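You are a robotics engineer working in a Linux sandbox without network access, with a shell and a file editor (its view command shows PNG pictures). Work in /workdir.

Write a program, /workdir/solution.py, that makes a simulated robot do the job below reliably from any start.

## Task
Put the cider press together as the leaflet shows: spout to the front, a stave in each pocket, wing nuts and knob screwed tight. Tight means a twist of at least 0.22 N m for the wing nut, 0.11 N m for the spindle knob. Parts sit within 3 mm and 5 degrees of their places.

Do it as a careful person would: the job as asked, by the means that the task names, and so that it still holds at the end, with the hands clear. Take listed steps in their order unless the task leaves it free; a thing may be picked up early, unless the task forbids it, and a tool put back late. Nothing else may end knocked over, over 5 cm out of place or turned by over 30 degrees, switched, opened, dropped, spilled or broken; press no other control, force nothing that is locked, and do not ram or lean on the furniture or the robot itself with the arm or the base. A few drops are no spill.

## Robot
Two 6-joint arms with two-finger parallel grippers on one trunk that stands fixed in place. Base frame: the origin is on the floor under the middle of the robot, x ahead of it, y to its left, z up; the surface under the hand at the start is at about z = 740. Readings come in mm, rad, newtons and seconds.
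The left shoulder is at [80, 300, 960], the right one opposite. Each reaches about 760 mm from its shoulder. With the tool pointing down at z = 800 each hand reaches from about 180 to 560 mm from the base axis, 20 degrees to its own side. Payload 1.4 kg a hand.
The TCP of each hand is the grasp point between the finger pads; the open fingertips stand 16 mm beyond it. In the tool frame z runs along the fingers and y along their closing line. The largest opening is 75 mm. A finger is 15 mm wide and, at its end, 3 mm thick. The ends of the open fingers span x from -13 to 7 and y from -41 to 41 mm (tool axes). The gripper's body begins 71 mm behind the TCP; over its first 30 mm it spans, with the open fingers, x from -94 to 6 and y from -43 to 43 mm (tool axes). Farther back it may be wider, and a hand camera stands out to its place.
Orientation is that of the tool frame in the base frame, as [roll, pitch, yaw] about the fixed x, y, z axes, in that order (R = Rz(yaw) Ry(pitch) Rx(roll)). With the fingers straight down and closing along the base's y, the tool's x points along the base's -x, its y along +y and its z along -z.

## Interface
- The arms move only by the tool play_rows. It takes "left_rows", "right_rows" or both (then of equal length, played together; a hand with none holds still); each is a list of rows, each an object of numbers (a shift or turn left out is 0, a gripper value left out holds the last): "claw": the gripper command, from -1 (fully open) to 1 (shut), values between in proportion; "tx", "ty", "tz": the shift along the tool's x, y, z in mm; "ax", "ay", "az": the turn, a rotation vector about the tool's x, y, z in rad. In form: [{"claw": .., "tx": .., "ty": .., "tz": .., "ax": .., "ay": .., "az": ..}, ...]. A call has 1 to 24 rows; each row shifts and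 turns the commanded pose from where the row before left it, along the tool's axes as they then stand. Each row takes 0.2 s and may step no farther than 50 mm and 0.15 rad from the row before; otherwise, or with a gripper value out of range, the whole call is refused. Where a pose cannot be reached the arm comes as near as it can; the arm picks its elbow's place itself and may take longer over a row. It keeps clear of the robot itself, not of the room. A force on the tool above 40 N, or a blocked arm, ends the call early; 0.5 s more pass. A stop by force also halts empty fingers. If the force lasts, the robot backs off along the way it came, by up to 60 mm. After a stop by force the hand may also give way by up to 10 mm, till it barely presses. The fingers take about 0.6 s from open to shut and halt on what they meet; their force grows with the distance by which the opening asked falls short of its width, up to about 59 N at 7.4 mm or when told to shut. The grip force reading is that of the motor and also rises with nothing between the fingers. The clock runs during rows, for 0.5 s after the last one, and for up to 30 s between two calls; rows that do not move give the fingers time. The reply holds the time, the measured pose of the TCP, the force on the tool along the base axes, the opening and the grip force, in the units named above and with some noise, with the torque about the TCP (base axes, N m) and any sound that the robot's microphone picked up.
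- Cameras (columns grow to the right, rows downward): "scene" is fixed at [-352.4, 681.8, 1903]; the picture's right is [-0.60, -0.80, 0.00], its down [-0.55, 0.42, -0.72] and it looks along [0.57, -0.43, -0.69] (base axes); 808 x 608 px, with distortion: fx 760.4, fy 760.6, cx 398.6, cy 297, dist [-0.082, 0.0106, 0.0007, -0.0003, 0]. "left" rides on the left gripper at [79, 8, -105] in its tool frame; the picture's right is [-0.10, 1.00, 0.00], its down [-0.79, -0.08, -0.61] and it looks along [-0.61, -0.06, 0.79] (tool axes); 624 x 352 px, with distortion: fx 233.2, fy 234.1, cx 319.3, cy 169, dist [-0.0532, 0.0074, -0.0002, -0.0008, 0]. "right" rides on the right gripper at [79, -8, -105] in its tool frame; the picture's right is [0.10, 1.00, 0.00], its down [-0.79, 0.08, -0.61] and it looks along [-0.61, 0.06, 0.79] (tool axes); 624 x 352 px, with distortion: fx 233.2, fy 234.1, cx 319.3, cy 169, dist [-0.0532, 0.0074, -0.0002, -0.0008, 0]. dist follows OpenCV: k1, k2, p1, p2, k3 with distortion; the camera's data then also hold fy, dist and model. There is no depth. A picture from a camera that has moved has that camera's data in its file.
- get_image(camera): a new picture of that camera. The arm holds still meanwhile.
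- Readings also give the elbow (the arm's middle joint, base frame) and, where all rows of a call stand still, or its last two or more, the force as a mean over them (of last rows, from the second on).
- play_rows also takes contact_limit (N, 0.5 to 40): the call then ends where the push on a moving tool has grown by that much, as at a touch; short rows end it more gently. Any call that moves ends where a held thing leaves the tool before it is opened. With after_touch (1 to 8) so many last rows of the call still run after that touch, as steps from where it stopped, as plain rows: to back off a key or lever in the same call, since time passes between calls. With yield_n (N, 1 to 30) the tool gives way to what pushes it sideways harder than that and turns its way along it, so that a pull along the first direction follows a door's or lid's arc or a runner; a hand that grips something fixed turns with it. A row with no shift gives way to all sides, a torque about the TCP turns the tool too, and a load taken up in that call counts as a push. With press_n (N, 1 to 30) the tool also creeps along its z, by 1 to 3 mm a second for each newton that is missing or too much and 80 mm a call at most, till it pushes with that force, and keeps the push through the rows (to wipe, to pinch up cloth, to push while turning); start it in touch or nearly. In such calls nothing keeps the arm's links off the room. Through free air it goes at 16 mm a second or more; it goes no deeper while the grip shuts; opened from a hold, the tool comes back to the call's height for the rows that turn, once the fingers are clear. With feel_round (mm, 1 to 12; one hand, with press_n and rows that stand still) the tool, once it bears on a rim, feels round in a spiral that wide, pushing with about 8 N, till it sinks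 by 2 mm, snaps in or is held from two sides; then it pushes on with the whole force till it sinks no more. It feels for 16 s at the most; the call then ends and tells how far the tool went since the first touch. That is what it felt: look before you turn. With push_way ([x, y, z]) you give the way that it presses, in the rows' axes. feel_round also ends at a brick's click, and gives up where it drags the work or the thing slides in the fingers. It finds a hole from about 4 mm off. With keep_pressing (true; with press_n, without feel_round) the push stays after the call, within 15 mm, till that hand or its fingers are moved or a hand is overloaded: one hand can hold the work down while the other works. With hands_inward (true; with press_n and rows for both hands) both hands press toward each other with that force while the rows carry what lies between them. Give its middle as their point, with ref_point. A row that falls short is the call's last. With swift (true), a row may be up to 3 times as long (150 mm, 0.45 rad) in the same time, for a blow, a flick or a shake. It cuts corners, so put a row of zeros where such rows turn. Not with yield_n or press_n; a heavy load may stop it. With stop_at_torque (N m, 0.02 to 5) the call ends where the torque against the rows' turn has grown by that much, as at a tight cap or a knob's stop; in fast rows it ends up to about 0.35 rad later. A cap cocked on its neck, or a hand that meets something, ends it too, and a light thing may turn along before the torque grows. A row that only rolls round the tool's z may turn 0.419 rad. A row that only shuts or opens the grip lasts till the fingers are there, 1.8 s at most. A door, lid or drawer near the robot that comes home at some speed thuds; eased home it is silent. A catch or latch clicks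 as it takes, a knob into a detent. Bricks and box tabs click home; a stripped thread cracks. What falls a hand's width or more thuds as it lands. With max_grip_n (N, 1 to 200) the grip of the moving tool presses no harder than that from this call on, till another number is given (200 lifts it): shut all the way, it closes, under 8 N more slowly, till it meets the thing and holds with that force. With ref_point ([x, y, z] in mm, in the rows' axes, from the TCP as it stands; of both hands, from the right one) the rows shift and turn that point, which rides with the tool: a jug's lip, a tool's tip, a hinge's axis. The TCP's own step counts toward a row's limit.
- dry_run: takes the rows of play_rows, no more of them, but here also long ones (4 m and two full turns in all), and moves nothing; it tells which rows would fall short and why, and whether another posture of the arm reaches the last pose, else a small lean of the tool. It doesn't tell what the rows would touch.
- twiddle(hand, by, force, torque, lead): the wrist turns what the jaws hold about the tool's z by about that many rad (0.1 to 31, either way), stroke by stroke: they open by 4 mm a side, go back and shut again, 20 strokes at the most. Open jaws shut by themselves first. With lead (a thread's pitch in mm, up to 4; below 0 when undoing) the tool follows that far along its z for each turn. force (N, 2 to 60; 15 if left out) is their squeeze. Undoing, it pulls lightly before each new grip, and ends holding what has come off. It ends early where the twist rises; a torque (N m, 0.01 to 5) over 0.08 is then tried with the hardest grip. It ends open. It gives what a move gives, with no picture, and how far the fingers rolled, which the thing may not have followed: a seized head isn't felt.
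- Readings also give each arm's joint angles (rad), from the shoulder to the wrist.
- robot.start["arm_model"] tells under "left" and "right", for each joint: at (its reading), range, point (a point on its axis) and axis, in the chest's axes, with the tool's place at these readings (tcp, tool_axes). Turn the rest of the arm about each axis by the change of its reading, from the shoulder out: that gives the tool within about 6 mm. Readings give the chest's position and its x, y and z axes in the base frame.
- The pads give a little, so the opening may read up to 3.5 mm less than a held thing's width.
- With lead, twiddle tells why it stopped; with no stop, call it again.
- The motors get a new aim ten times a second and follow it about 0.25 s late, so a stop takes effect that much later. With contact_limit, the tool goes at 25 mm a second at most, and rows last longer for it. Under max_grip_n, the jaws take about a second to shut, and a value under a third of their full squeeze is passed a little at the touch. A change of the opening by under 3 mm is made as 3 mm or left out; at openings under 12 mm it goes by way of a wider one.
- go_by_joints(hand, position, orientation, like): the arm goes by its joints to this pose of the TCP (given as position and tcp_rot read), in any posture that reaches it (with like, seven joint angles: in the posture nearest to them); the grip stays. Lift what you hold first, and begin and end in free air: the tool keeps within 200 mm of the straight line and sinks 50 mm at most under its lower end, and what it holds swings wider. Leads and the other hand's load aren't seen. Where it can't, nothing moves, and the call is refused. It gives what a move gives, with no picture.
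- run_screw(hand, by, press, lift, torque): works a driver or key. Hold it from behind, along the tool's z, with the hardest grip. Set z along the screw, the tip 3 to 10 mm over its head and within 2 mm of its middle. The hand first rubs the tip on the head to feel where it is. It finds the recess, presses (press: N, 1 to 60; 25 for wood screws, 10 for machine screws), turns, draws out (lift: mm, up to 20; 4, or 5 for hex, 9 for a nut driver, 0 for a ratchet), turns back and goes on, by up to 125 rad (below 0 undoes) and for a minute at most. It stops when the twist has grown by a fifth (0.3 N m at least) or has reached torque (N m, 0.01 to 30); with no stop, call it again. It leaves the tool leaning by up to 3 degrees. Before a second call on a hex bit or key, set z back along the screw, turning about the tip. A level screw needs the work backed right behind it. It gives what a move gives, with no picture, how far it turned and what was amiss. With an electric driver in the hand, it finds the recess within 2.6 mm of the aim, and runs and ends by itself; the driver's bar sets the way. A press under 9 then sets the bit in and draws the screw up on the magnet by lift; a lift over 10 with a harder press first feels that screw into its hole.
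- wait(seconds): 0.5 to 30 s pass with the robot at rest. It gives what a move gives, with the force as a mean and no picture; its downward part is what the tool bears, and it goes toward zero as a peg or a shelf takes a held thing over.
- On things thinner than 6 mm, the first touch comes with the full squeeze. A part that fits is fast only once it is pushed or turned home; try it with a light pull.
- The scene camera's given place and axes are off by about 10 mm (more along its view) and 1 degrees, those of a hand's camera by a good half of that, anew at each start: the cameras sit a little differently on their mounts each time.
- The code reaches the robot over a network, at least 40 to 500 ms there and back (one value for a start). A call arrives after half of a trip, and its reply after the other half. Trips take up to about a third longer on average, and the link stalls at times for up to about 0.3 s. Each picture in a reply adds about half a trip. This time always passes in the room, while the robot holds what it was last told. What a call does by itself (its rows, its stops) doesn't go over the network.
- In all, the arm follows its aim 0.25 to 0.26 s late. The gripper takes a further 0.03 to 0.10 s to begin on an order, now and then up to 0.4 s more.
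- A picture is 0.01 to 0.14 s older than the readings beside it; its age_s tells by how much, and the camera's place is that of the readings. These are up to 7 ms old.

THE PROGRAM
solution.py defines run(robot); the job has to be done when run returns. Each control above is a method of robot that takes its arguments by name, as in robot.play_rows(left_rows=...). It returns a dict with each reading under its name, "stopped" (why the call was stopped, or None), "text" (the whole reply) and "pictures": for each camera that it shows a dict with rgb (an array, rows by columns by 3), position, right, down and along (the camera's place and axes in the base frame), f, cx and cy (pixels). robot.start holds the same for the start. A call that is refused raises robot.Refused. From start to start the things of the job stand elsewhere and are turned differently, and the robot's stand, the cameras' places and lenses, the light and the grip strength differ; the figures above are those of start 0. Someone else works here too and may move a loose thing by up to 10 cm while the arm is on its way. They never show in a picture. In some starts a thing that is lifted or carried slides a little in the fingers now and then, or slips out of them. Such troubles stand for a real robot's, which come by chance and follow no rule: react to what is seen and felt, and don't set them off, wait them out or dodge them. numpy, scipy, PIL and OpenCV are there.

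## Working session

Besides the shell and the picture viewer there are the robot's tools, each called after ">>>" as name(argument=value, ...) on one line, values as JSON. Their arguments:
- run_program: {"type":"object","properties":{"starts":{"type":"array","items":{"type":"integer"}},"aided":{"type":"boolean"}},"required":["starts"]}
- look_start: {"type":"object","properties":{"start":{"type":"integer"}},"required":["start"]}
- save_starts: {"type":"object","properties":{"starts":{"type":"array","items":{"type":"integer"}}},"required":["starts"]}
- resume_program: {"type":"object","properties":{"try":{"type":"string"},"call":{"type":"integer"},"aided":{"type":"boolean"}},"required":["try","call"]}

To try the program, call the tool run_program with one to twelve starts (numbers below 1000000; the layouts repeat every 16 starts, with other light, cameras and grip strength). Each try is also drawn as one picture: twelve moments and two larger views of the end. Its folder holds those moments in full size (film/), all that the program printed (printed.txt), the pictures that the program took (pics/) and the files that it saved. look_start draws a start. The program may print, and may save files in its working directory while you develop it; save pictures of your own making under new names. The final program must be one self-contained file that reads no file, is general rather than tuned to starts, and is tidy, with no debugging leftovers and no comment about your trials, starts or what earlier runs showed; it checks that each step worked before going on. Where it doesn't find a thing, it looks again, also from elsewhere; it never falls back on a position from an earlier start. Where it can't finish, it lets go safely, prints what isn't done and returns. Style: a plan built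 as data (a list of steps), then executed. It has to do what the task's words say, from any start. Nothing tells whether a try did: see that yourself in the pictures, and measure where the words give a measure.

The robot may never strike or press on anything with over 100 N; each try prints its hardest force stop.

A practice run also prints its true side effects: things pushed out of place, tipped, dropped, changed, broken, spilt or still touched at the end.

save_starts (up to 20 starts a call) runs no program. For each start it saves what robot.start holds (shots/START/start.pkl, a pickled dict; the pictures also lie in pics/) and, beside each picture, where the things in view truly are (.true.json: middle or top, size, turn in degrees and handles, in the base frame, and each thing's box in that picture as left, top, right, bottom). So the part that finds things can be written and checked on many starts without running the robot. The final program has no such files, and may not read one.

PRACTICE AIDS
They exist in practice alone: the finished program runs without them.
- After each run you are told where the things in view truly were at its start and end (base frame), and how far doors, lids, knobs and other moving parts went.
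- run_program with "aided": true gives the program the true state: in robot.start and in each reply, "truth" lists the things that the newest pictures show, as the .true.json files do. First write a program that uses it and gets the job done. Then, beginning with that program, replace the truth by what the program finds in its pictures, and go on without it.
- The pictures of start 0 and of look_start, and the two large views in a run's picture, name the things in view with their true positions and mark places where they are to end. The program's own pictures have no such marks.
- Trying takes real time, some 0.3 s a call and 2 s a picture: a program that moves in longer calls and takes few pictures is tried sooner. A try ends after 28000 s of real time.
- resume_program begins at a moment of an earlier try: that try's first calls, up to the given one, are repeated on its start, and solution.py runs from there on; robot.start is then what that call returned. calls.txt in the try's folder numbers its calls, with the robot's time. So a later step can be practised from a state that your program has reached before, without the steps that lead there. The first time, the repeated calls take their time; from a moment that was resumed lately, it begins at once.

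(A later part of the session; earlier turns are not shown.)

>>> run_program(starts=[18,19,23,24,27,20,30,31])

```text
start 18: the program ran to its end; ended at 1709 s after 921 calls; force stops 0; side effects: none; picture: runs/038_start18/film.png
truly, at the start (base frame, mm): juice pan middle [380.0, -336.0, 752.0], turned 90.0 degrees; oak stave middle [357.0, 417.0, 796.0], turned -83.0 degrees; oak stave middle [361.0, 383.0, 796.0], turned -83.0 degrees; oak stave middle [365.0, 350.0, 796.0], turned -83.0 degrees; oak stave middle [369.0, 316.0, 796.0], turned -83.0 degrees; oak stave middle [373.0, 282.0, 796.0], turned -83.0 degrees; oak stave middle [424.0, 408.0, 796.0], turned -83.0 degrees; oak stave middle [429.0, 375.0, 796.0], turned -83.0 degrees; oak stave middle [433.0, 341.0, 796.0], turned -83.0 degrees; oak stave middle [437.0, 307.0, 796.0], turned -83.0 degrees; basket hoop middle [671.0, 331.0, 750.0], turned 19.0 degrees; pressing plate middle [670.0, 528.0, 790.0], turned -148.0 degrees; press yoke middle [612.0, 74.0, 801.0], turned 57.0 degrees; post washer middle [358.0, 112.0, 755.0], turned -80.0 degrees; post washer middle [367.0, 61.0, 755.0], turned -80.0 degrees; hand wheel middle [627.0, -199.0, 746.0], turned -62.0 degrees
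truly, at the end (base frame, mm): juice pan middle [483.0, 51.0, 778.0], turned -91.0 degrees; oak stave middle [538.0, 86.0, 820.0], turned 40.0 degrees; oak stave middle [537.0, 15.0, 820.0], turned 139.0 degrees; oak stave middle [505.0, 105.0, 820.0], turned -99.0 degrees; oak stave middle [504.0, -5.0, 820.0], turned -81.0 degrees; oak stave middle [443.0, 70.0, 820.0], turned -20.0 degrees; oak stave middle [467.0, 99.0, 820.0], turned -60.0 degrees; oak stave middle [467.0, 2.0, 820.0], turned -119.0 degrees; oak stave middle [551.0, 50.0, 820.0], turned -180.0 degrees; oak stave middle [442.0, 32.0, 820.0], turned -161.0 degrees; basket hoop middle [495.0, 49.0, 863.0], turned -14.0 degrees; pressing plate middle [495.0, 49.0, 838.0], turned -130.0 degrees; press yoke middle [494.0, 50.0, 949.0], turned 90.0 degrees; post washer middle [496.0, -52.0, 943.0], turned -38.0 degrees; hand wheel middle [495.0, 50.0, 984.0], turned -89.0 degrees; wing nut middle [495.0, -52.0, 956.0], turned 91.0 degrees
step 0 pan done: call 75 (56 calls, 196 s)
step 1 stave done: call 105 (30 calls, 134 s)
step 2 stave done: call 135 (30 calls, 96 s)
step 3 stave done: call 165 (30 calls, 126 s)
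stave: the stave 3 has turned in the fingers
step 4 stave done: call 196 (31 calls, 92 s)
step 5 stave done: call 223 (27 calls, 77 s)
step 6 stave done: call 248 (25 calls, 66 s)
step 7 stave done: call 272 (24 calls, 63 s)
step 8 stave done: call 301 (29 calls, 100 s)
step 9 stave done: call 326 (25 calls, 75 s)
step 10 hoop done: call 348 (22 calls, 62 s)
step 11 plate done: call 376 (28 calls, 66 s)
step 12 yoke done: call 403 (27 calls, 56 s)
step 13 washer done: call 425 (22 calls, 63 s)
step 14 washer done: call 446 (21 calls, 64 s)
step 15 nut done: call 553 (107 calls, 280 s)
step 16 nut done: call 662 (109 calls, 344 s)
step 17 wheel done: call 724 (62 calls, 130 s)
knob: the fingers closed to 0.0 mm on the knob
knob: the fingers closed to 0.0 mm on the knob
step 18 knob done: call 920 (196 calls, 638 s)

start 19: the program ran to its end; ended at 1148 s after 582 calls; force stops 0; side effects: none; picture: runs/038_start19/film.png
truly, at the start (base frame, mm): juice pan middle [359.0, -318.0, 752.0], turned -98.0 degrees; oak stave middle [363.0, 375.0, 796.0], turned -98.0 degrees; oak stave middle [358.0, 341.0, 796.0], turned -98.0 degrees; oak stave middle [353.0, 308.0, 796.0], turned -98.0 degrees; oak stave middle [348.0, 274.0, 796.0], turned -98.0 degrees; oak stave middle [343.0, 240.0, 796.0], turned -98.0 degrees; oak stave middle [426.0, 348.0, 796.0], turned -98.0 degrees; oak stave middle [421.0, 315.0, 796.0], turned -98.0 degrees; oak stave middle [416.0, 281.0, 796.0], turned -98.0 degrees; oak stave middle [411.0, 248.0, 796.0], turned -98.0 degrees; basket hoop middle [566.0, 237.0, 750.0], turned -2.0 degrees; pressing plate middle [625.0, 397.0, 790.0], turned -100.0 degrees; press yoke middle [692.0, 3.0, 791.0], turned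 117.0 degrees; post washer middle [324.0, 47.0, 755.0], turned -100.0 degrees; post washer middle [315.0, -5.0, 755.0], turned -100.0 degrees; hand wheel middle [613.0, -254.0, 746.0], turned -73.0 degrees
truly, at the end (base frame, mm): juice pan middle [433.0, -1.0, 778.0], turned -91.0 degrees; oak stave middle [456.0, 54.0, 820.0], turned -101.0 degrees; oak stave middle [417.0, 48.0, 820.0], turned -61.0 degrees; oak stave middle [501.0, -1.0, 820.0], turned 179.0 degrees; oak stave middle [487.0, -37.0, 820.0], turned 139.0 degrees; oak stave middle [489.0, 35.0, 820.0], turned -141.0 degrees; oak stave middle [392.0, -19.0, 820.0], turned -161.0 degrees; oak stave middle [392.0, 19.0, 820.0], turned -20.0 degrees; oak stave middle [417.0, -49.0, 820.0], turned -121.0 degrees; oak stave middle [454.0, -56.0, 820.0], turned -81.0 degrees; basket hoop middle [446.0, 0.0, 862.0], turned 45.0 degrees; pressing plate middle [444.0, 0.0, 838.0], turned -148.0 degrees; press yoke middle [444.0, 0.0, 949.0], turned 90.0 degrees; post washer middle [445.0, 103.0, 943.0], turned -125.0 degrees; post washer middle [444.0, -102.0, 943.0], turned -82.0 degrees; hand wheel middle [613.0, -254.0, 746.0], turned -73.0 degrees
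step 0 pan done: call 59 (40 calls, 139 s)
step 1 stave done: call 84 (25 calls, 89 s)
step 2 stave done: call 111 (27 calls, 89 s)
step 3 stave done: call 134 (23 calls, 72 s)
step 4 stave done: call 161 (27 calls, 100 s)
step 5 stave done: call 187 (26 calls, 84 s)
step 6 stave done: call 211 (24 calls, 61 s)
step 7 stave done: call 233 (22 calls, 55 s)
step 8 stave done: call 256 (23 calls, 59 s)
step 9 stave done: call 288 (32 calls, 120 s)
step 10 hoop done: call 308 (20 calls, 79 s)
step 11 plate done: call 339 (31 calls, 96 s)
yoke: the fingers closed to 21.2 mm on the yoke
step 12 yoke done: call 383 (44 calls, 112 s)
step 13 washer done: call 405 (22 calls, 70 s)
step 14 washer done: call 427 (22 calls, 80 s)
step 15 nut done: call 545 (118 calls, 341 s)
nut: no grip takes the nut 1 to its place
nut: no grip takes the nut 1 to its place
nut: no grip takes the nut 1 to its place
nut: no grip takes the nut 1 to its place
nut: no grip takes the nut 1 to its place
nut: no grip takes the nut 1 to its place
nut: no grip takes the nut 1 to its place
nut: no grip takes the nut 1 to its place
nut: no grip takes the nut 1 to its place
nut: no grip takes the nut 1 to its place
step 16 MISHAP the nut is not in its place

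start 23: the program ran to its end; ended at 1224 s after 508 calls; force stops 0; side effects: none; picture: runs/038_start23/film.png
truly, at the start (base frame, mm): juice pan middle [347.0, -266.0, 752.0], turned -104.0 degrees; oak stave middle [308.0, 471.0, 796.0], turned -88.0 degrees; oak stave middle [309.0, 437.0, 796.0], turned -88.0 degrees; oak stave middle [311.0, 403.0, 796.0], turned -88.0 degrees; oak stave middle [312.0, 369.0, 796.0], turned -88.0 degrees; oak stave middle [313.0, 335.0, 796.0], turned -88.0 degrees; oak stave middle [375.0, 456.0, 796.0], turned -88.0 degrees; oak stave middle [376.0, 422.0, 796.0], turned -88.0 degrees; oak stave middle [377.0, 388.0, 796.0], turned -88.0 degrees; oak stave middle [378.0, 354.0, 796.0], turned -88.0 degrees; basket hoop middle [518.0, 473.0, 750.0], turned 175.0 degrees; pressing plate middle [348.0, 632.0, 790.0], turned 144.0 degrees; press yoke middle [619.0, 162.0, 792.0], turned 31.0 degrees; post washer middle [320.0, 178.0, 755.0], turned -86.0 degrees; post washer middle [324.0, 126.0, 755.0], turned -86.0 degrees; hand wheel middle [556.0, -53.0, 746.0], turned -88.0 degrees
truly, at the end (base frame, mm): juice pan middle [433.0, 149.0, 778.0], turned -89.0 degrees; oak stave middle [455.0, 95.0, 820.0], turned -79.0 degrees; oak stave middle [454.0, 205.0, 820.0], turned 80.0 degrees; oak stave middle [501.0, 150.0, 820.0], turned -179.0 degrees; oak stave middle [418.0, 100.0, 820.0], turned -121.0 degrees; oak stave middle [418.0, 196.0, 820.0], turned -59.0 degrees; oak stave middle [393.0, 130.0, 820.0], turned -159.0 degrees; oak stave middle [392.0, 168.0, 820.0], turned -19.0 degrees; basket hoop middle [444.0, 150.0, 863.0], turned -140.0 degrees; pressing plate middle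 [446.0, 148.0, 838.0], turned 121.0 degrees; press yoke middle [445.0, 150.0, 949.0], turned -90.0 degrees; post washer middle [320.0, 178.0, 755.0], turned -86.0 degrees; post washer middle [445.0, 47.0, 943.0], turned -35.0 degrees; hand wheel middle [556.0, -53.0, 746.0], turned -88.0 degrees; wing nut middle [287.0, 259.0, 749.0], turned -106.0 degrees; wing nut middle [312.0, -38.0, 749.0], turned -64.0 degrees
step 0 pan done: call 71 (53 calls, 213 s)
step 1 stave done: call 95 (24 calls, 158 s)
step 2 stave done: call 118 (23 calls, 71 s)
step 3 stave done: call 144 (26 calls, 104 s)
step 4 stave done: call 167 (23 calls, 78 s)
step 5 stave done: call 190 (23 calls, 70 s)
step 6 stave done: call 217 (27 calls, 92 s)
step 7 stave done: call 239 (22 calls, 56 s)
step 8 stave done: call 273 (34 calls, 128 s)
stave: the stave 6 sticks 14 mm above its place
stave: the stave 6 does not go in
step 9 stave done: call 364 (91 calls, 377 s)
step 10 hoop done: call 384 (20 calls, 82 s)
step 11 plate done: call 412 (28 calls, 72 s)
step 12 yoke done: call 439 (27 calls, 70 s)
step 13 washer done: call 460 (21 calls, 87 s)
washer: the left arm was stopped on its way: None
washer: the left arm was stopped on its way: None
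washer: the left arm was stopped on its way: None
washer: the left arm was stopped on its way: None
washer: the left arm was stopped on its way: None
washer: the left arm was stopped on its way: None
washer: the left arm was stopped on its way: None
washer: the left arm was stopped on its way: None
washer: the left arm was stopped on its way: None
washer: the left arm was stopped on its way: None
step 14 MISHAP the washer is not in its place

start 24: the program ran to its end; ended at 1664 s after 846 calls; force stops 0; side effects: none; picture: runs/038_start24/film.png
truly, at the start (base frame, mm): juice pan middle [410.0, -226.0, 752.0], turned -81.0 degrees; oak stave middle [333.0, 405.0, 796.0], turned -89.0 degrees; oak stave middle [334.0, 371.0, 796.0], turned -89.0 degrees; oak stave middle [334.0, 337.0, 796.0], turned -89.0 degrees; oak stave middle [335.0, 303.0, 796.0], turned -89.0 degrees; oak stave middle [335.0, 269.0, 796.0], turned -89.0 degrees; oak stave middle [400.0, 389.0, 796.0], turned -89.0 degrees; oak stave middle [400.0, 355.0, 796.0], turned -89.0 degrees; oak stave middle [401.0, 321.0, 796.0], turned -89.0 degrees; oak stave middle [401.0, 287.0, 796.0], turned -89.0 degrees; basket hoop middle [565.0, 359.0, 750.0], turned -113.0 degrees; pressing plate middle [477.0, 557.0, 790.0], turned -158.0 degrees; press yoke middle [713.0, 161.0, 791.0], turned 146.0 degrees; post washer middle [342.0, 110.0, 755.0], turned -103.0 degrees; post washer middle [330.0, 60.0, 755.0], turned -103.0 degrees; hand wheel middle [613.0, -140.0, 746.0], turned 61.0 degrees
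truly, at the end (base frame, mm): juice pan middle [483.0, 100.0, 778.0], turned -90.0 degrees; oak stave middle [537.0, 136.0, 820.0], turned -140.0 degrees; oak stave middle [538.0, 64.0, 820.0], turned 140.0 degrees; oak stave middle [550.0, 100.0, 820.0], turned -179.0 degrees; oak stave middle [467.0, 149.0, 820.0], turned -60.0 degrees; oak stave middle [467.0, 52.0, 820.0], turned -120.0 degrees; oak stave middle [505.0, 155.0, 820.0], turned -100.0 degrees; oak stave middle [505.0, 45.0, 820.0], turned -80.0 degrees; oak stave middle [442.0, 120.0, 820.0], turned 160.0 degrees; oak stave middle [442.0, 81.0, 820.0], turned -160.0 degrees; basket hoop middle [493.0, 98.0, 863.0], turned -98.0 degrees; pressing plate middle [496.0, 98.0, 838.0], turned 126.0 degrees; press yoke middle [494.0, 100.0, 949.0], turned 90.0 degrees; post washer middle [495.0, -2.0, 943.0], turned -146.0 degrees; post washer middle [495.0, 202.0, 943.0], turned -121.0 degrees; hand wheel middle [495.0, 100.0, 984.0], turned 91.0 degrees
step 0 pan done: call 59 (40 calls, 144 s)
step 1 stave done: call 84 (25 calls, 136 s)
step 2 stave done: call 107 (23 calls, 104 s)
step 3 stave done: call 130 (23 calls, 67 s)
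step 4 stave done: call 157 (27 calls, 94 s)
step 5 stave done: call 212 (55 calls, 190 s)
step 6 stave done: call 237 (25 calls, 67 s)
step 7 stave done: call 262 (25 calls, 60 s)
step 8 stave done: call 289 (27 calls, 84 s)
stave: the stave 6 has turned in the fingers
stave: the stave 6 has turned in the fingers
step 9 stave done: call 322 (33 calls, 81 s)
step 10 hoop done: call 343 (21 calls, 73 s)
step 11 plate done: call 368 (25 calls, 63 s)
step 12 yoke done: call 393 (25 calls, 58 s)
step 13 washer done: call 418 (25 calls, 78 s)
step 14 washer done: call 441 (23 calls, 67 s)
step 15 nut done: call 549 (108 calls, 315 s)
step 16 nut done: call 655 (106 calls, 297 s)
step 17 wheel done: call 700 (45 calls, 100 s)
step 18 knob done: call 845 (145 calls, 543 s)

start 27: the program ran to its end; ended at 1239 s after 537 calls; force stops 0; side effects: none; picture: runs/038_start27/film.png
truly, at the start (base frame, mm): juice pan middle [325.0, -327.0, 752.0], turned 91.0 degrees; oak stave middle [309.0, 328.0, 796.0], turned -88.0 degrees; oak stave middle [310.0, 294.0, 796.0], turned -88.0 degrees; oak stave middle [312.0, 260.0, 796.0], turned -88.0 degrees; oak stave middle [313.0, 226.0, 796.0], turned -88.0 degrees; oak stave middle [314.0, 192.0, 796.0], turned -88.0 degrees; oak stave middle [376.0, 313.0, 796.0], turned -88.0 degrees; oak stave middle [377.0, 279.0, 796.0], turned -88.0 degrees; oak stave middle [378.0, 245.0, 796.0], turned -88.0 degrees; oak stave middle [379.0, 211.0, 796.0], turned -88.0 degrees; basket hoop middle [517.0, 250.0, 750.0], turned -86.0 degrees; pressing plate middle [333.0, 425.0, 790.0], turned -10.0 degrees; press yoke middle [626.0, 23.0, 792.0], turned 171.0 degrees; post washer middle [326.0, -17.0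, 755.0], turned -97.0 degrees; post washer middle [320.0, -69.0, 755.0], turned -97.0 degrees; hand wheel middle [553.0, -259.0, 746.0], turned -91.0 degrees
truly, at the end (base frame, mm): juice pan middle [433.0, -1.0, 778.0], turned -89.0 degrees; oak stave middle [488.0, 36.0, 820.0], turned 40.0 degrees; oak stave middle [488.0, -37.0, 820.0], turned -40.0 degrees; oak stave middle [417.0, 47.0, 820.0], turned 121.0 degrees; oak stave middle [418.0, -50.0, 820.0], turned -121.0 degrees; oak stave middle [392.0, 18.0, 820.0], turned -18.0 degrees; oak stave middle [501.0, 0.0, 820.0], turned -179.0 degrees; oak stave middle [393.0, -20.0, 820.0], turned -159.0 degrees; oak stave middle [455.0, -56.0, 820.0], turned -80.0 degrees; oak stave middle [454.0, 54.0, 820.0], turned -99.0 degrees; basket hoop middle [446.0, -2.0, 862.0], turned -176.0 degrees; pressing plate middle [445.0, 0.0, 838.0], turned -117.0 degrees; press yoke middle [445.0, 0.0, 949.0], turned -90.0 degrees; post washer middle [326.0, -17.0, 755.0], turned -97.0 degrees; post washer middle [445.0, -102.0, 943.0], turned -84.0 degrees; hand wheel middle [553.0, -259.0, 746.0], turned -91.0 degrees
step 0 pan done: call 66 (47 calls, 176 s)
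step 1 stave done: call 94 (28 calls, 140 s)
step 2 stave done: call 118 (24 calls, 91 s)
step 3 stave done: call 142 (24 calls, 83 s)
step 4 stave done: call 168 (26 calls, 103 s)
step 5 stave done: call 192 (24 calls, 81 s)
step 6 stave done: call 215 (23 calls, 68 s)
stave: the stave 2 has turned in the fingers
step 7 stave done: call 287 (72 calls, 286 s)
step 8 stave done: call 313 (26 calls, 84 s)
stave: the stave 8 has turned in the fingers
stave: the stave 8 has turned in the fingers
stave: the stave 8 sticks 3 mm above its place
step 9 stave done: call 370 (57 calls, 215 s)
step 10 hoop done: call 395 (25 calls, 83 s)
step 11 plate done: call 420 (25 calls, 60 s)
step 12 yoke done: call 448 (28 calls, 89 s)
step 13 washer done: call 471 (23 calls, 83 s)
washer: the washer 1 is not where it was
washer: the washer 1 is not where it was
washer: the washer 1 is not where it was
washer: the left arm was stopped on its way: None
washer: the right arm was stopped on its way: None
washer: the washer 1 is not where it was
washer: the left arm was stopped on its way: None
washer: the right arm was stopped on its way: None
washer: the washer 1 is not where it was
washer: the left arm was stopped on its way: None
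step 14 MISHAP the washer is not in its place

start 20: the program ran to its end; ended at 1306 s after 625 calls; force stops 0; side effects: press yoke on the floor; picture: runs/038_start20/film.png
truly, at the start (base frame, mm): juice pan middle [455.0, -368.0, 752.0], turned -85.0 degrees; oak stave middle [401.0, 319.0, 796.0], turned -97.0 degrees; oak stave middle [397.0, 285.0, 796.0], turned -97.0 degrees; oak stave middle [393.0, 251.0, 796.0], turned -97.0 degrees; oak stave middle [389.0, 218.0, 796.0], turned -97.0 degrees; oak stave middle [385.0, 184.0, 796.0], turned -97.0 degrees; oak stave middle [465.0, 294.0, 796.0], turned -97.0 degrees; oak stave middle [461.0, 260.0, 796.0], turned -97.0 degrees; oak stave middle [457.0, 227.0, 796.0], turned -97.0 degrees; oak stave middle [453.0, 193.0, 796.0], turned -97.0 degrees; basket hoop middle [767.0, 160.0, 750.0], turned -170.0 degrees; pressing plate middle [476.0, 422.0, 790.0], turned 54.0 degrees; press yoke middle [655.0, -43.0, 794.0], turned -23.0 degrees; post washer middle [371.0, -24.0, 755.0], turned -78.0 degrees; post washer middle [382.0, -75.0, 755.0], turned -78.0 degrees; hand wheel middle [660.0, -252.0, 746.0], turned 95.0 degrees
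truly, at the end (base frame, mm): juice pan middle [532.0, -50.0, 778.0], turned -90.0 degrees; oak stave middle [492.0, -30.0, 820.0], turned 159.0 degrees; oak stave middle [554.0, 5.0, 820.0], turned -101.0 degrees; oak stave middle [587.0, -86.0, 820.0], turned 140.0 degrees; oak stave middle [588.0, -14.0, 820.0], turned -140.0 degrees; oak stave middle [601.0, -50.0, 820.0], turned 180.0 degrees; oak stave middle [493.0, -68.0, 820.0], turned -160.0 degrees; oak stave middle [516.0, -98.0, 820.0], turned -120.0 degrees; oak stave middle [554.0, -105.0, 820.0], turned -80.0 degrees; oak stave middle [517.0, -1.0, 820.0], turned -61.0 degrees; basket hoop middle [546.0, -51.0, 863.0], turned -170.0 degrees; pressing plate middle [545.0, -50.0, 838.0], turned -69.0 degrees; press yoke middle [291.0, 168.0, 42.0], turned 44.0 degrees; post washer middle [352.0, -43.0, 746.0], turned -103.0 degrees; post washer middle [382.0, -75.0, 755.0], turned -78.0 degrees; hand wheel middle [660.0, -252.0, 746.0], turned 95.0 degrees
pan: the fingers closed to 21.0 mm on the yoke
step 0 pan done: call 85 (66 calls, 229 s)
step 1 stave done: call 108 (23 calls, 120 s)
step 2 stave done: call 132 (24 calls, 94 s)
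step 3 stave done: call 160 (28 calls, 104 s)
step 4 stave done: call 187 (27 calls, 96 s)
step 5 stave done: call 211 (24 calls, 63 s)
step 6 stave done: call 235 (24 calls, 61 s)
step 7 stave done: call 258 (23 calls, 57 s)
step 8 stave done: call 290 (32 calls, 94 s)
step 9 stave done: call 312 (22 calls, 59 s)
step 10 hoop done: call 356 (44 calls, 140 s)
step 11 plate done: call 384 (28 calls, 63 s)
yoke: the yoke has left the fingers
yoke: the yoke is not where it was
yoke: the yoke is nowhere to be seen
yoke: the yoke is nowhere to be seen
yoke: the yoke is nowhere to be seen
yoke: the yoke is nowhere to be seen
yoke: the yoke is nowhere to be seen
yoke: the yoke is nowhere to be seen
yoke: the yoke is nowhere to be seen
yoke: the yoke is not where it was
step 12 MISHAP the yoke is not in its place

start 30: the program ran to its end; ended at 1777 s after 740 calls; force stops 0; side effects: none; picture: runs/038_start30/film.png
truly, at the start (base frame, mm): juice pan middle [363.0, -155.0, 752.0], turned -86.0 degrees; oak stave middle [302.0, 498.0, 796.0], turned -82.0 degrees; oak stave middle [307.0, 464.0, 796.0], turned -82.0 degrees; oak stave middle [311.0, 431.0, 796.0], turned -82.0 degrees; oak stave middle [316.0, 397.0, 796.0], turned -82.0 degrees; oak stave middle [321.0, 363.0, 796.0], turned -82.0 degrees; oak stave middle [370.0, 490.0, 796.0], turned -82.0 degrees; oak stave middle [374.0, 457.0, 796.0], turned -82.0 degrees; oak stave middle [379.0, 423.0, 796.0], turned -82.0 degrees; oak stave middle [384.0, 389.0, 796.0], turned -82.0 degrees; basket hoop middle [586.0, 355.0, 750.0], turned -82.0 degrees; pressing plate middle [616.0, 531.0, 790.0], turned 24.0 degrees; press yoke middle [579.0, 130.0, 797.0], turned 22.0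 degrees; post washer middle [310.0, 182.0, 755.0], turned -81.0 degrees; post washer middle [318.0, 131.0, 755.0], turned -81.0 degrees; hand wheel middle [551.0, -82.0, 746.0], turned -91.0 degrees
truly, at the end (base frame, mm): juice pan middle [434.0, 149.0, 778.0], turned -90.0 degrees; oak stave middle [489.0, 113.0, 820.0], turned 140.0 degrees; oak stave middle [455.0, 204.0, 820.0], turned 80.0 degrees; oak stave middle [488.0, 185.0, 820.0], turned -140.0 degrees; oak stave middle [502.0, 149.0, 820.0], turned -180.0 degrees; oak stave middle [417.0, 198.0, 820.0], turned -60.0 degrees; oak stave middle [460.0, 110.0, 794.0], turned 94.0 degrees; oak stave middle [418.0, 100.0, 820.0], turned -120.0 degrees; oak stave middle [393.0, 168.0, 820.0], turned -20.0 degrees; oak stave middle [393.0, 130.0, 820.0], turned -160.0 degrees; basket hoop middle [446.0, 150.0, 862.0], turned -111.0 degrees; pressing plate middle [518.0, 403.0, 790.0], turned 10.0 degrees; press yoke middle [580.0, 151.0, 801.0], turned 90.0 degrees; post washer middle [310.0, 182.0, 755.0], turned -81.0 degrees; post washer middle [318.0, 131.0, 755.0], turned -81.0 degrees; hand wheel middle [551.0, -82.0, 746.0], turned -91.0 degrees
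step 0 pan done: call 63 (45 calls, 163 s)
step 1 stave done: call 87 (24 calls, 147 s)
stave: the stave 9 sticks 14 mm above its place
stave: the stave 9 is not seen where it was let go
stave: the stave 9 is not where it was
step 2 stave done: call 166 (79 calls, 350 s)
step 3 stave done: call 194 (28 calls, 108 s)
step 4 stave done: call 217 (23 calls, 65 s)
step 5 stave done: call 244 (27 calls, 97 s)
step 6 stave done: call 277 (33 calls, 118 s)
step 7 stave done: call 301 (24 calls, 73 s)
step 8 stave done: call 334 (33 calls, 108 s)
step 9 stave done: call 377 (43 calls, 160 s)
hoop: the hoop does not sit right
step 10 hoop done: call 425 (48 calls, 169 s)
plate: the plate sticks 12 mm above its place
plate: the plate sticks 12 mm above its place
plate: the plate sticks 11 mm above its place
plate: the plate sticks 11 mm above its place
plate: the plate sticks 11 mm above its place
plate: the plate sticks 12 mm above its place
plate: the plate sticks 12 mm above its place
plate: the plate sticks 11 mm above its place
plate: the plate sticks 11 mm above its place
plate: the plate sticks 11 mm above its place
step 11 MISHAP the plate is not in its place

start 31: the program ran to its end; ended at 1104 s after 516 calls; force stops 0; side effects: none; picture: runs/038_start31/film.png
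truly, at the start (base frame, mm): juice pan middle [408.0, -327.0, 752.0], turned 78.0 degrees; oak stave middle [367.0, 328.0, 796.0], turned -90.0 degrees; oak stave middle [367.0, 294.0, 796.0], turned -90.0 degrees; oak stave middle [367.0, 260.0, 796.0], turned -90.0 degrees; oak stave middle [367.0, 226.0, 796.0], turned -90.0 degrees; oak stave middle [367.0, 192.0, 796.0], turned -90.0 degrees; oak stave middle [433.0, 311.0, 796.0], turned -90.0 degrees; oak stave middle [433.0, 277.0, 796.0], turned -90.0 degrees; oak stave middle [433.0, 243.0, 796.0], turned -90.0 degrees; oak stave middle [433.0, 209.0, 796.0], turned -90.0 degrees; basket hoop middle [581.0, 273.0, 750.0], turned -107.0 degrees; pressing plate middle [386.0, 436.0, 790.0], turned -23.0 degrees; press yoke middle [703.0, -125.0, 757.0], turned -150.0 degrees; post washer middle [329.0, 16.0, 755.0], turned -97.0 degrees; post washer middle [323.0, -36.0, 755.0], turned -97.0 degrees; hand wheel middle [646.0, -288.0, 746.0], turned -180.0 degrees
truly, at the end (base frame, mm): juice pan middle [483.0, -1.0, 778.0], turned -90.0 degrees; oak stave middle [467.0, -50.0, 820.0], turned -120.0 degrees; oak stave middle [467.0, 46.0, 820.0], turned -60.0 degrees; oak stave middle [551.0, -1.0, 820.0], turned -179.0 degrees; oak stave middle [538.0, -37.0, 820.0], turned -40.0 degrees; oak stave middle [537.0, 35.0, 820.0], turned -140.0 degrees; oak stave middle [442.0, -20.0, 820.0], turned -160.0 degrees; oak stave middle [443.0, 18.0, 820.0], turned 159.0 degrees; oak stave middle [504.0, 53.0, 820.0], turned -99.0 degrees; oak stave middle [505.0, -56.0, 820.0], turned -80.0 degrees; basket hoop middle [496.0, -4.0, 863.0], turned 132.0 degrees; pressing plate middle [495.0, 0.0, 838.0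], turned -126.0 degrees; press yoke middle [496.0, -1.0, 949.0], turned -90.0 degrees; post washer middle [495.0, -102.0, 943.0], turned -74.0 degrees; post washer middle [494.0, 102.0, 943.0], turned -159.0 degrees; hand wheel middle [646.0, -288.0, 746.0], turned -180.0 degrees
step 0 pan done: call 57 (38 calls, 148 s)
step 1 stave done: call 83 (26 calls, 128 s)
step 2 stave done: call 108 (25 calls, 80 s)
step 3 stave done: call 131 (23 calls, 71 s)
step 4 stave done: call 157 (26 calls, 89 s)
step 5 stave done: call 187 (30 calls, 120 s)
step 6 stave done: call 213 (26 calls, 70 s)
step 7 stave done: call 238 (25 calls, 68 s)
stave: the stave 8 does not go in
step 8 stave done: call 303 (65 calls, 243 s)
step 9 stave done: call 326 (23 calls, 52 s)
step 10 hoop done: call 349 (23 calls, 77 s)
step 11 plate done: call 377 (28 calls, 74 s)
step 12 yoke done: call 422 (45 calls, 152 s)
step 13 washer done: call 449 (27 calls, 94 s)
step 14 washer done: call 470 (21 calls, 62 s)
nut: the fingers closed to 0.0 mm on the nut 1
nut: the nut 1 has moved
nut: no grip takes the nut 1 to its place
nut: no grip takes the nut 1 to its place
nut: no grip takes the nut 1 to its place
nut: no grip takes the nut 1 to its place
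nut: no grip takes the nut 1 to its place
nut: no grip takes the nut 1 to its place
nut: no grip takes the nut 1 to its place
nut: no grip takes the nut 1 to its place
step 15 MISHAP the nut is not in its place
```

```bash
cd /workdir; cat /tmp/all.txt; awk 'NR%8==0' /tmp/mem.txt; cat dev/lg.sh; cat dev/near.py dev/show.py
```

```text
1:  pa:rw3t15c3 1:rw32t25c2@40 9:lw10t60c7@80 2:lw32t30c2@-40 8:lw10t55c8@-80 4:lw10t30c7@0 5:lw10t35c5@-120 3:lw10t5c2@120 6:lw10t30c1@-160 7:lw10t10c4@160 ho:lw14t15c5 pl:lw30t25c1 yo:rw26Lt35c43/20> yo:rw27t30c3/60 wa:rw25t20c5 FAIL14(no grip takes the washer) nu:rw19t20c5~r170 nu:lw45t5c5/85~l155 wh:rw33t30c7 kn:rw26t35c4~r140 209s
5:  yo:lw27t61c14/65> FAIL0(no grip takes the pan to) 2:lw32t55c10@40 4:lw32t45c12d12@0 3:lw32t45c13d12@-40 5:lw10t70c3@80 1:lw10t70c3@-80 9:lw32t20c2@160 8:lw10t35c4@120 7:lw10t40c1@-120 6:lw10t25c3@-160 ho:lw14t45c9 pl:lw30t80c9 FAIL12(no grip takes the yoke t) wa:lw25t35c6 wa:lw25t50c7 nu:lw45t40c3~l135 nu:rw45t1c6/95~r115 [drag r t35 90] [drag r t35 90] [drag r t25 90] [drag l t25 90] [drag l t25 90] wh:lw7t45c2 kn:rw26t45c21> kn:lw26t55c4~l115 120s
6:  FAIL0(no grip takes the yoke t) FAIL1(no grip takes the yoke t) FAIL2(no grip takes the yoke t) FAIL3(no grip takes the yoke t) FAIL4(no grip takes the yoke t) FAIL5(no grip takes the yoke t) FAIL6(no grip takes the yoke t) FAIL7(no grip takes the yoke t) FAIL8(no grip takes the yoke t) FAIL9(no grip takes the yoke t) ho:lw14t0c4 FAIL11(no grip takes the yoke t) FAIL12(no grip takes the yoke t) wa:lw25t20c5 wa:rw25t30c6 nu:lw45t20c3~l165 nu:rw45t35c5/60~r145 wh:rw7t20c27> wh:rw33t0c23> wh:rw33t0c23> wh:rw33t0c23> wh:rw33t0c23> FAIL17(the wheel does not get t) kn:lw26t35c4~l145 345s
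9:  yo:rw27t54c10> pa:rw3t35c4 1:rw32t45c2@0 3:lw32t45c11d12@-40 2:lw10t30c11d14@40 4:lw10t70c4@80 5:lw10t75c2@-80 6:lw32t20c2@160 7:lw10t35c4@120 8:lw10t40c1@-120 9:lw10t25c2@-160 ho:lw14t40c6 pl:lw30t40c1 yo:rw27t50c3 wa:rw25t30c6 wa:lw25t30c6 nu:rw45t35c3~r150 FAIL16(no grip takes the nut 1 ) [drag r t25 90] [drag r t25 90] [drag r t25 90] [drag r t25 90] [drag r t25 90] [drag l t30 90] [drag l t30 90] wh:lw7t50c2 kn:rw26t45c5~r95 128s
0:  pa:rw3t25c4 1:lw32t25c2@-40 9:lw10t55c8@-80 2:lw32t5c5@80 3:lw10t15c7d8@40 4:lw10t25c5@0 6:lw10t40c1@-120 5:lw10t15c1@120 7:lw10t10c3@160 8:lw10t21c2@-160 ho:lw14t10c5 pl:lw30t25c1 yo:lw27t48c22/55> yo:lw34t30c1 wa:lw25t20c6 wa:rw25t25c6 nu:lw19t20c5~l170 nu:rw19t20c6~r155 wh:rw33t30c7 kn:rw26t40c4~l140 78s
2:  yo:rw22t50c8>> pa:rw3t25c5 5:lw32t30c2@-40 4:lw32t20c4@40 9:lw10t55c7@0 1:rw10t75c6@-80 8:lw10t60c6@80 3:lw10t40c1@-120 2:lw32t15c2@160 7:lw10t35c4@120 6:lw10t20c2@-160 ho:lw14t40c6 pl:lw30t55c1 yo:lw27t50c6 wa:lw25t25c5 wa:rw25t25c5 nu:lw45t30c2~l150 nu:lw45t8c5/85~r155 wh:rw7t15c26> wh:rw7t10c25> wh:rw7t10c25> wh:rw7t10c25> wh:rw7t10c25> FAIL17(the wheel does not get t) kn:rw26t45c4~r105 84s
3:  pa:rw3t20c3 1:lw32t25c2@-40 2:lw32t35c2@40 3:lw10t30c4@0 6:lw10t60c6@-80 7:lw10t60c6@80 4:lw10t40c1@-120 5:lw10t40c1@120 8:lw10t30c1@-160 9:lw10t10c3@160 ho:lw14t10c5 pl:lw30t30c1 yo:rw10t60c6 wa:lw25t35c6 wa:rw25t25c5 nu:lw45t8c5/85~l160 nu:lw45t2c9/95~r150 wh:rw33t30c7 kn:rw26t40c4~l140 50s
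4:  yo:rw10t62c8/65>> pa:rw3t25c3 1:rw32t40c2@0 2:rw32t40c11d12@40 6:rw32t60c12d14@-40 3:lw10t60c6@80 4:lw32t30c2@160 5:lw10t45c5@120 7:lw10t70c3@-80 8:lw10t40c1@-120 9:lw10t30c3@-160 [drag l t40 90] ho:lw14t40c6 pl:lw30t45c1 yo:rw22t60c31>> yo:rw22t60c31>> yo:rw22t60c31>> yo:rw22t60c31>> yo:rw22t60c31>> FAIL12(the yoke does not get to) wa:rw25t25c6 wa:lw25t35c6 nu:rw45t30c2~r150 nu:rw45t6c7/95~l140 wh:rw7t20c28> wh:rw7t30c9 kn:rw26t45c4~r130 148s
7:  yo:lw34t36c2/40>> pa:lw3t40c4 9:lw10t60c6@-80 5:lw10t10c6d4@-40 4:lw32t15c2@80 3:lw10t5c5@40 2:lw10t20c2@0 8:lw10t40c1@-120 7:lw10t40c1@120 1:lw10t20c1@-160 6:lw10t20c2@160 ho:lw14t15c5 pl:lw30t15c1 yo:lw34t40c2 wa:lw25t35c6 wa:lw25t50c8 nu:lw45t8c5/85~l185 nu:lw45t2c20> nu:lw45t25c4/65~l155 wh:rw7t0c22> wh:lw7t25c6 kn:rw26t45c7~l150 85s
8:  pa:rw3t40c4 5:lw32t25c2@40 9:lw10t60c7@80 4:lw32t25c2@-40 8:lw10t60c7@-80 3:lw10t35c4@0 2:lw10t40c2@120 1:lw10t40c2@-120 7:lw10t10c1@160 6:lw10t20c2@-160 ho:lw14t0c4 pl:lw30t20c1 yo:lw34t45c4 wa:lw25t20c5 wa:lw25t30c6 nu:rw45t4c5/90~r145 nu:lw45t20c3~l160 wh:rw33t25c25> wh:rw33t0c21> wh:lw7t25c6 kn:rw26t0c19> kn:lw26t40c4~l145 87s
10:  pa:rw3t20c3 1:lw32t25c2@-40 6:rw10t65c6@-80 4:lw32t5c5d4@80 5:lw10t10c7@40 2:lw10t25c3@0 3:lw10t0c2@120 9:lw10t40c1@-120 7:lw10t10c2@160 8:lw10t20c2@-160 ho:lw14t10c5 pl:lw30t25c1 yo:lw27t55c3 wa:lw25t15c5 wa:rw25t20c5 nu:lw45t20c2~l175 nu:rw45t25c2~r160 wh:rw33t25c8 kn:rw26t40c4~l145 64s
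11:  yo:rw10t58c6/65>> pa:rw3t20c3 5:lw32t20c4@40 4:lw32t30c2@-40 9:lw10t35c4@0 6:rw10t65c6@80 7:lw10t60c7@-80 3:lw10t5c2@120 2:lw10t30c6@-120 1:lw10t10c4@160 8:lw10t20c2@-160 ho:lw14t15c5 pl:lw30t25c1 yo:lw27t45c3 wa:rw25t20c5 wa:lw25t50c7 nu:rw45t20c3~r155 nu:lw45t9c8/90~l155 wh:rw33t30c7 kn:rw26t40c4~r110 79s
12:  pa:rw3t35c3 1:rw32t60c2@40 2:lw32t30c2@-40 3:lw10t45c5@0 4:lw10t60c6@80 5:lw10t70c4@-80 6:lw10t40c1@120 7:lw10t40c1@-120 8:lw10t10c3@160 9:lw10t20c2@-160 ho:lw14t30c6 pl:lw30t25c1 yo:rw22t70c29> yo:rw27t45c3 wa:lw25t20c5 wa:rw25t30c6 nu:lw45t25c2~l155 nu:lw45t26c5/70~r145 wh:rw7t15c24> wh:rw7t15c24> wh:rw7t15c24> wh:rw7t15c24> wh:rw7t15c24> FAIL17(the wheel does not get t) kn:rw26t45c5~l135 83s
13:  yo:lw27t48c8> pa:rw3t40c5 1:lw32t35c3@-40 4:lw10t60c10@0 5:lw10t30c9d14@40 2:lw10t60c6@-80 3:lw10t70c5@80 6:lw10t40c1@-120 7:lw32t15c2@160 8:lw10t35c4@120 9:lw10t20c2@-160 ho:lw14t30c6 pl:lw30t60c1 yo:lw27t40c2 wa:lw25t25c5 wa:rw25t35c6 nu:lw45t6c6/80~l150 nu:lw45t29c8/65~r140 wh:rw7t25c30> wh:rw33t0c24> wh:rw33t0c24> wh:rw33t0c24> wh:rw33t0c24> FAIL17(the wheel does not get t) kn:rw26t45c21> kn:lw26t45c4~l130 103s
14:  yo:lw27t40c2>> pa:lw3t20c3 5:lw32t15c2@-40 9:lw10t60c6@-80 4:lw32t5c3@80 3:lw10t10c5d4@40 2:lw10t20c2@0 1:lw10t35c5@-120 8:lw10t40c1@120 7:lw10t35c1@-160 6:lw10t20c2@160 ho:lw14t0c4 pl:lw30t40c1 yo:lw27t25c4 wa:lw25t20c5 wa:lw25t35c6 nu:lw45t2c5/85~l170 nu:lw45t25c2~l150 wh:rw7t0c22> wh:lw7t25c6 kn:rw26t0c18> kn:lw26t40c4~r105 80s
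15:  pa:rw3t25c4 5:lw32t30c2@-40 4:lw32t20c5@40 3:lw10t45c6@0 1:rw10t70c4@-80 2:rw10t70c5@80 9:lw10t40c1@-120 7:lw10t40c1@120 6:lw10t30c1@-160 8:lw10t10c4@160 ho:lw14t15c5 pl:lw30t30c1 yo:rw26t40c26> yo:rw27t35c3/55 wa:lw25t20c5 wa:rw25t20c5 nu:rw45t1c5/90~r155 nu:lw45t25c3~l155 wh:rw33t30c9 kn:rw26t45c4~l135 60s
20:25:01 Mem: 3984 1797 1907 13 506 2186 3.98
20:33:02 Mem: 3984 1782 1689 13 746 2202 2.08
20:41:02 Mem: 3984 1747 1553 13 923 2237 2.04
20:49:02 Mem: 3984 1752 1566 13 909 2232 1.87
20:57:03 Mem: 3984 820 2930 13 477 3164 0.62
21:05:03 Mem: 3984 822 3178 13 215 3162 0.47
21:13:03 Mem: 3984 482 3547 13 157 3502 0.07
#!/bin/bash
# lg.sh RUN FROM TO [all]: the log between two calls
f=$(ls -d /workdir/runs/${1/:/_start}*|head -1)/log.txt
awk -F'|' -v a=$2 -v b=$3 '$1>=a && $1<=b' $f | grep -v "seen 0 " | sed 's/|[0-9]*s */ /; s/  */ /g; s/\[ /[/g; s/ \]/]/g' | cut -c1-${W:-200}
"""python dev/near.py RUN name calls...: zoom on a thing, raw and with the belief."""
import sys;sys.path.insert(0,'/workdir/dev')
from show import *
run,name=sys.argv[1:3];ims=[];labs=[];R=int(os.environ.get('R',40));k=320/(2*R)
for a in sys.argv[3:]:
    n=int(a.rstrip('rb'));d,B=shot(run,n);sh=B.shapes(d['cam']+' camera');pic=Picture(d['pic'])
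    if os.path.exists(f'{rundir(run)}/p{n:04d}.pkl') and not os.environ.get('PRIOR'):
        P=pickle.load(open(f'{rundir(run)}/p{n:04d}.pkl','rb'))[1];sh={m:(sh[m][0] if m in sh else shape_of(m),p) for m,p in P.items()}
    c=np.clip(pic.project(apply(sh[name][1],sh[name][0].middle)),R,pic.size-R-1).astype(int);crop=(c[0]-R,c[1]-R,c[0]+R,c[1]+R)
    for raw in ((1,0) if a.endswith('b') else (a.endswith('r'),)):
        ims.append(draw({} if raw else sh,pic,d['cam']!='scene',k,crop,r=6));labs.append(f"{n} {d['cam']}")
sheet(ims,min(len(ims),int(os.environ.get('COLS',4))),'/workdir/view/a.png',1,labs)
"""python dev/show.py RUN call call ... : pictures with the belief after each was used."""
import sys;sys.path.insert(0,'/workdir/dev')
from built import *
import pickle,glob,os
exec(open('/workdir/dev/viz.py').read())
def rundir(r): return sorted(glob.glob('/workdir/runs/'+r.replace(':','_start')+'*'))[0]
def shot(run,n):
    d=pickle.load(open(f'{rundir(run)}/v{n:04d}.pkl','rb'));B=Belief();B.__dict__.update(d['belief']);B.cov=B.cov.astype(float);return d,B
if __name__=='__main__':
    run=sys.argv[1];ims=[];labs=[];k=float(os.environ.get('K',1.5));crop=eval(os.environ.get('CROP','None'))
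    for a in sys.argv[2:]:
        n=int(a.rstrip('r'));d,B=shot(run,n);sh=B.shapes(d['cam']+' camera');pic=Picture(d['pic'])
        if os.path.exists(f'{rundir(run)}/p{n:04d}.pkl') and not os.environ.get('PRIOR'):
            P=pickle.load(open(f'{rundir(run)}/p{n:04d}.pkl','rb'))[1];sh={m:(sh[m][0] if m in sh else shape_of(m),p) for m,p in P.items()}
        ims.append(draw({} if a.endswith('r') else sh,pic,d['cam']!='scene',k if d['cam']!='scene' or crop else k*.58,crop,r=4));labs.append(f"{n} {d['cam']}")
    sheet(ims,int(os.environ.get('COLS',2 if len(ims)>1 else 1)),'/workdir/view/a.png',1,labs)
```

View /workdir/runs/038_start24/film.png

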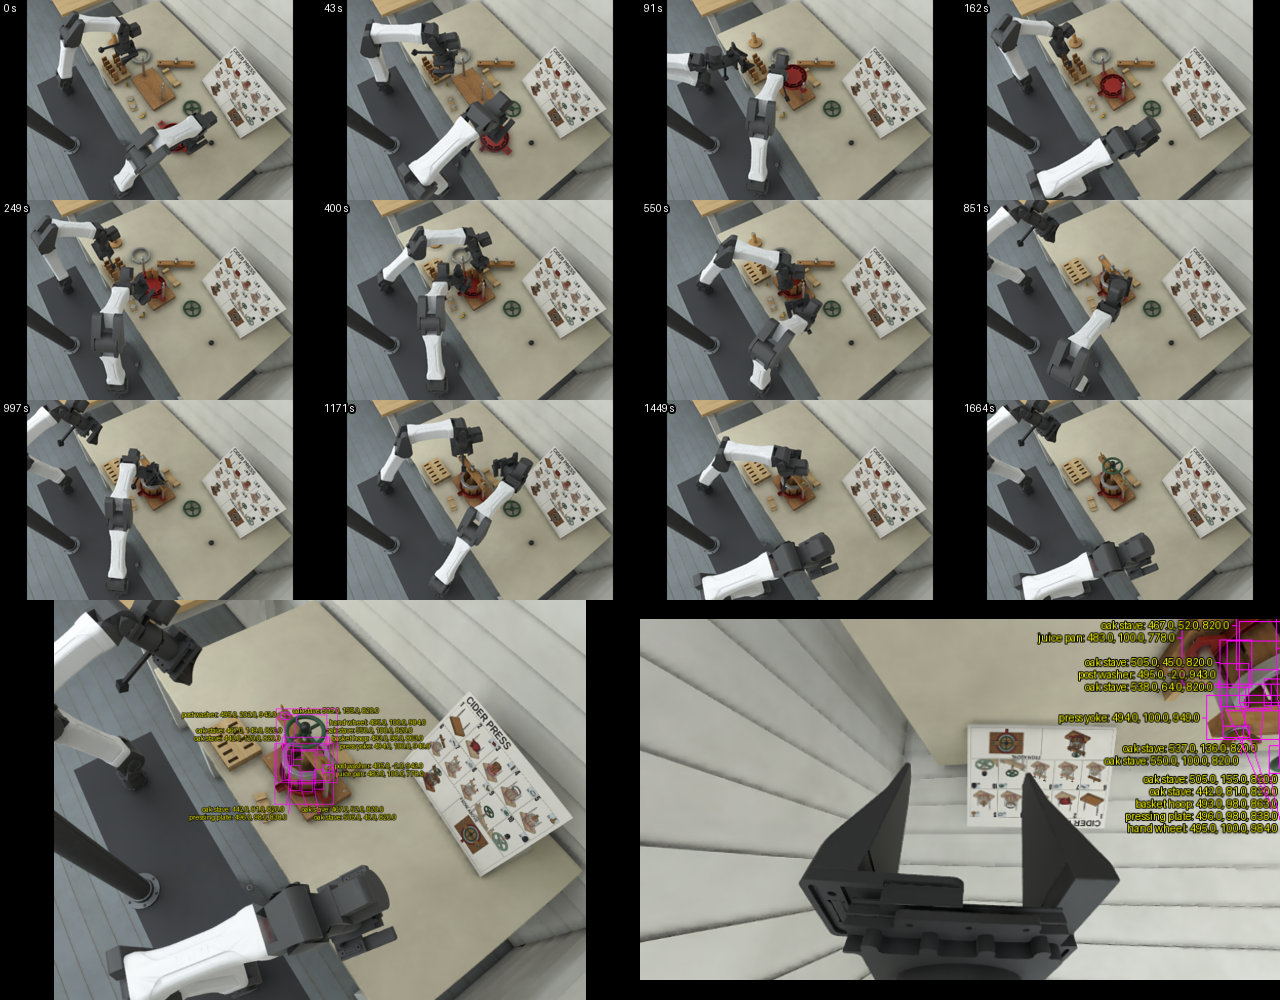

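```bash
cd /workdir; W=330 dev/lg.sh 038:23 460 468 | grep -v " ok sup"; echo; W=330 dev/lg.sh 038:27 471 500 | grep -v " ok sup"
```

```text
460 wait 0 {'seconds': 0.5} l [336.6 17.6 1001.1] F[-0.1 0.1 0.4] T[0.01, 0.01, -0.01] w74.8 r [438.2 38.8 1020.3] F[-0.3 0.4 0.2] T[0.01, 0.0, -0.02] w34.1
460 CHECKPOINT 14 
460 FETCH washer 2 left w 25 tilt 50 at [317.4 180.4 754.]
460 travel left
461 play 22 l [309.1 145.3 817.5] F[0.4 -0.9 -2.4] T[-0.02, -0.06, 0.03] w33.9
461 MISHAP the left arm was stopped on its way: None
461 INSPECT washer 2
462 play 24 l [323.6 211.1 837.2] F[1.4 -1.2 0.6] T[0.03, 0.0, 0.08] w74.8
463 play 7 l [290.6 220.6 834.6] F[2.3 1.8 0.3] T[0.03, 0.04, 0.02] w74.8
464 L pan NO sup 0.43 seen 481 sur 5 [-0.4 -0.2 0.1] [-0. 0.2 0.1]
464 FETCH washer 2 left w 25 tilt 50 at [317.8 180.3 754.3]
464 travel left
465 play 24 l [325.2 169.2 830.8] F[0.9 -0.3 1.1] T[-0.02, 0.07, -0.06] w34.1
466 play 8 l [309.1 149.8 815.9] F[0. 2. -1.7] T[-0.02, -0.01, -0.07] w34.1
466 MISHAP the left arm was stopped on its way: None
466 INSPECT washer 2
467 play 24 l [324.2 210.9 836.7] F[-2.8 0.3 0.9] T[0.0, 0.05, 0.04] w75.0
468 play 7 l [289.2 221.5 834.8] F[1.1 0.3 1.1] T[0.02, 0.02, 0.01] w75.0

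471 wait 0 {'seconds': 0.5} l [468.9 15.6 1010.9] F[-1.3 -0.1 -0.2] T[0.04, -0.01, -0.03] w74.9 r [428. -103.5 1009.9] F[-1.4 -1.2 -0.9] T[0.05, 0.03, 0.02] w33.9
471 CHECKPOINT 14 
471 FETCH washer 1 left w 25 tilt 30 at [331.9 -17.8 754.]
472 play 15 r [293.9 -349.3 1088.9] F[1.1 0.6 0.] T[-0.02, -0.04, -0.06] w33.9
472 travel left
473 play 24 l [321.6 6. 977.8] F[3.9 -4.4 2.1] T[0.0, 0.0, -0.05] w33.6
474 play 14 l [309.5 -12.2 811.8] F[0.4 -1.1 -0.4] T[0.04, -0.01, 0.0] w33.6
475 L washer 1 NO sup 0.46 seen 60 sur 5 [-0.8 0.1 -0.1] [0.4 -1.4 0.]
475 MISHAP the washer 1 is not where it was
476 play 4 l [298.2 -14.3 859.1] F[0.2 0.3 -2.2] T[-0.03, 0.02, -0.04] w33.6
476 INSPECT washer 1
477 play 24 r [486.9 -174.4 874.2] F[-5.2 0.8 -0.3] T[-0.07, -0.01, -0.02] w74.9
478 play 3 r [493.1 -149.1 842.8] F[-5.6 1.1 0.9] T[-0.03, 0.01, 0.01] w74.9
479 FETCH washer 1 left w 25 tilt 30 at [331.3 -18.2 754.4]
479 travel left
480 play 7 l [310.1 -4.6 811.9] F[-3.2 4.6 0.3] T[-0.04, -0.04, 0.05] w33.6
482 play 3 l [309.9 -11.1 793.1] F[-2.8 5.7 7.1] T[0.01, 0.8, -0.11] w33.6
483 L yoke NO sup 0.73 seen 7 sur 1 [-0.2 -0.1 -0.2] [0.1 -0.1 -0.]
483 L pan NO sup 0.44 seen 313 sur 6 [-0. -0.4 0.1] [-0. 0.1 0.1]
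483 L stave 1 NO sup 0.00 seen 5 sur -1
483 L washer 1 NO sup 0.46 seen 61 sur 4 [-0.4 0.2 -0.2] [0.1 -1.6 0.1]
483 MISHAP the washer 1 is not where it was
484 play 4 l [299.4 -4.8 833.1] F[0.5 0.5 -1.5] T[-0.05, 0.02, -0.03] w33.6
484 INSPECT washer 1
485 play 19 r [329.6 -154.4 815.9] F[2.8 -0.3 -1.5] T[-0.04, -0.02, 0.08] w74.9
486 R pan NO sup 0.42 seen 283 sur 1 [0.2 -0.1 -0.2] [-0.1 0. -0.]
486 FETCH washer 1 left w 25 tilt 34 at [331.9 -18.1 754.4]
487 play 20 r [297.8 -348.6 1089.1] F[0.2 -0.2 -1.4] T[-0.02, -0.06, 0.0] w74.9
487 travel left
488 play 11 l [313. -17.1 813.5] F[0.7 0.6 1.1] T[0.0, 0.02, -0.03] w33.6
489 L pan NO sup 0.44 seen 364 sur 10 [0.8 -0.3 0.2] [-0.1 -0.1 0.1]
490 play 3 l [312.8 -21.3 801.1] F[-0.7 0.3 8.] T[-0.32, 1.12, -0.03] w33.6
491 L washer 1 NO sup 0.47 seen 59 sur 1 [-0.2 -0.1 -0.2] [0. -0.7 0.1]
491 MISHAP the washer 1 is not where it was
492 play 4 l [300.3 -22.8 837.7] F[-0.5 -0.3 0.1] T[-0.06, 0.05, -0.02] w33.6
492 INSPECT washer 1
493 play 24 r [489.6 -177.3 872.5] F[-4.8 1.1 0.4] T[-0.05, 0.02, -0.02] w74.9
494 play 3 r [495.4 -153.8 840.3] F[-3.5 0.1 1.] T[-0.01, -0.02, 0.01] w74.9
495 FETCH washer 1 left w 25 tilt 49 at [331.8 -18.6 754.5]
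495 travel left
496 play 14 l [316.4 5.7 806.8] F[1.1 -0.7 -0.5] T[0.01, -0.01, -0.11] w33.6
496 MISHAP the left arm was stopped on its way: None
496 INSPECT washer 1
497 play 19 r [328.8 -155.6 813.5] F[3. -1. -1.3] T[0.0, -0.01, 0.05] w74.9
498 R pan NO sup 0.41 seen 281 sur 1 [0. -0.1 -0.2] [-0.1 0.1 0.]
498 FETCH washer 1 right w 25 tilt 49 at [331.7 -18.5 754.5]
499 play 22 l [290.6 353.8 1084.2] F[-1.7 -0.8 -5.] T[0.07, -0.09, 0.07] w33.6
499 travel right
500 play 24 r [319.9 -38. 812.1] F[0.2 -2.1 0.6] T[0.03, 0.09, 0.06] w33.9
500 MISHAP the right arm was stopped on its way: None
500 INSPECT washer 1
```

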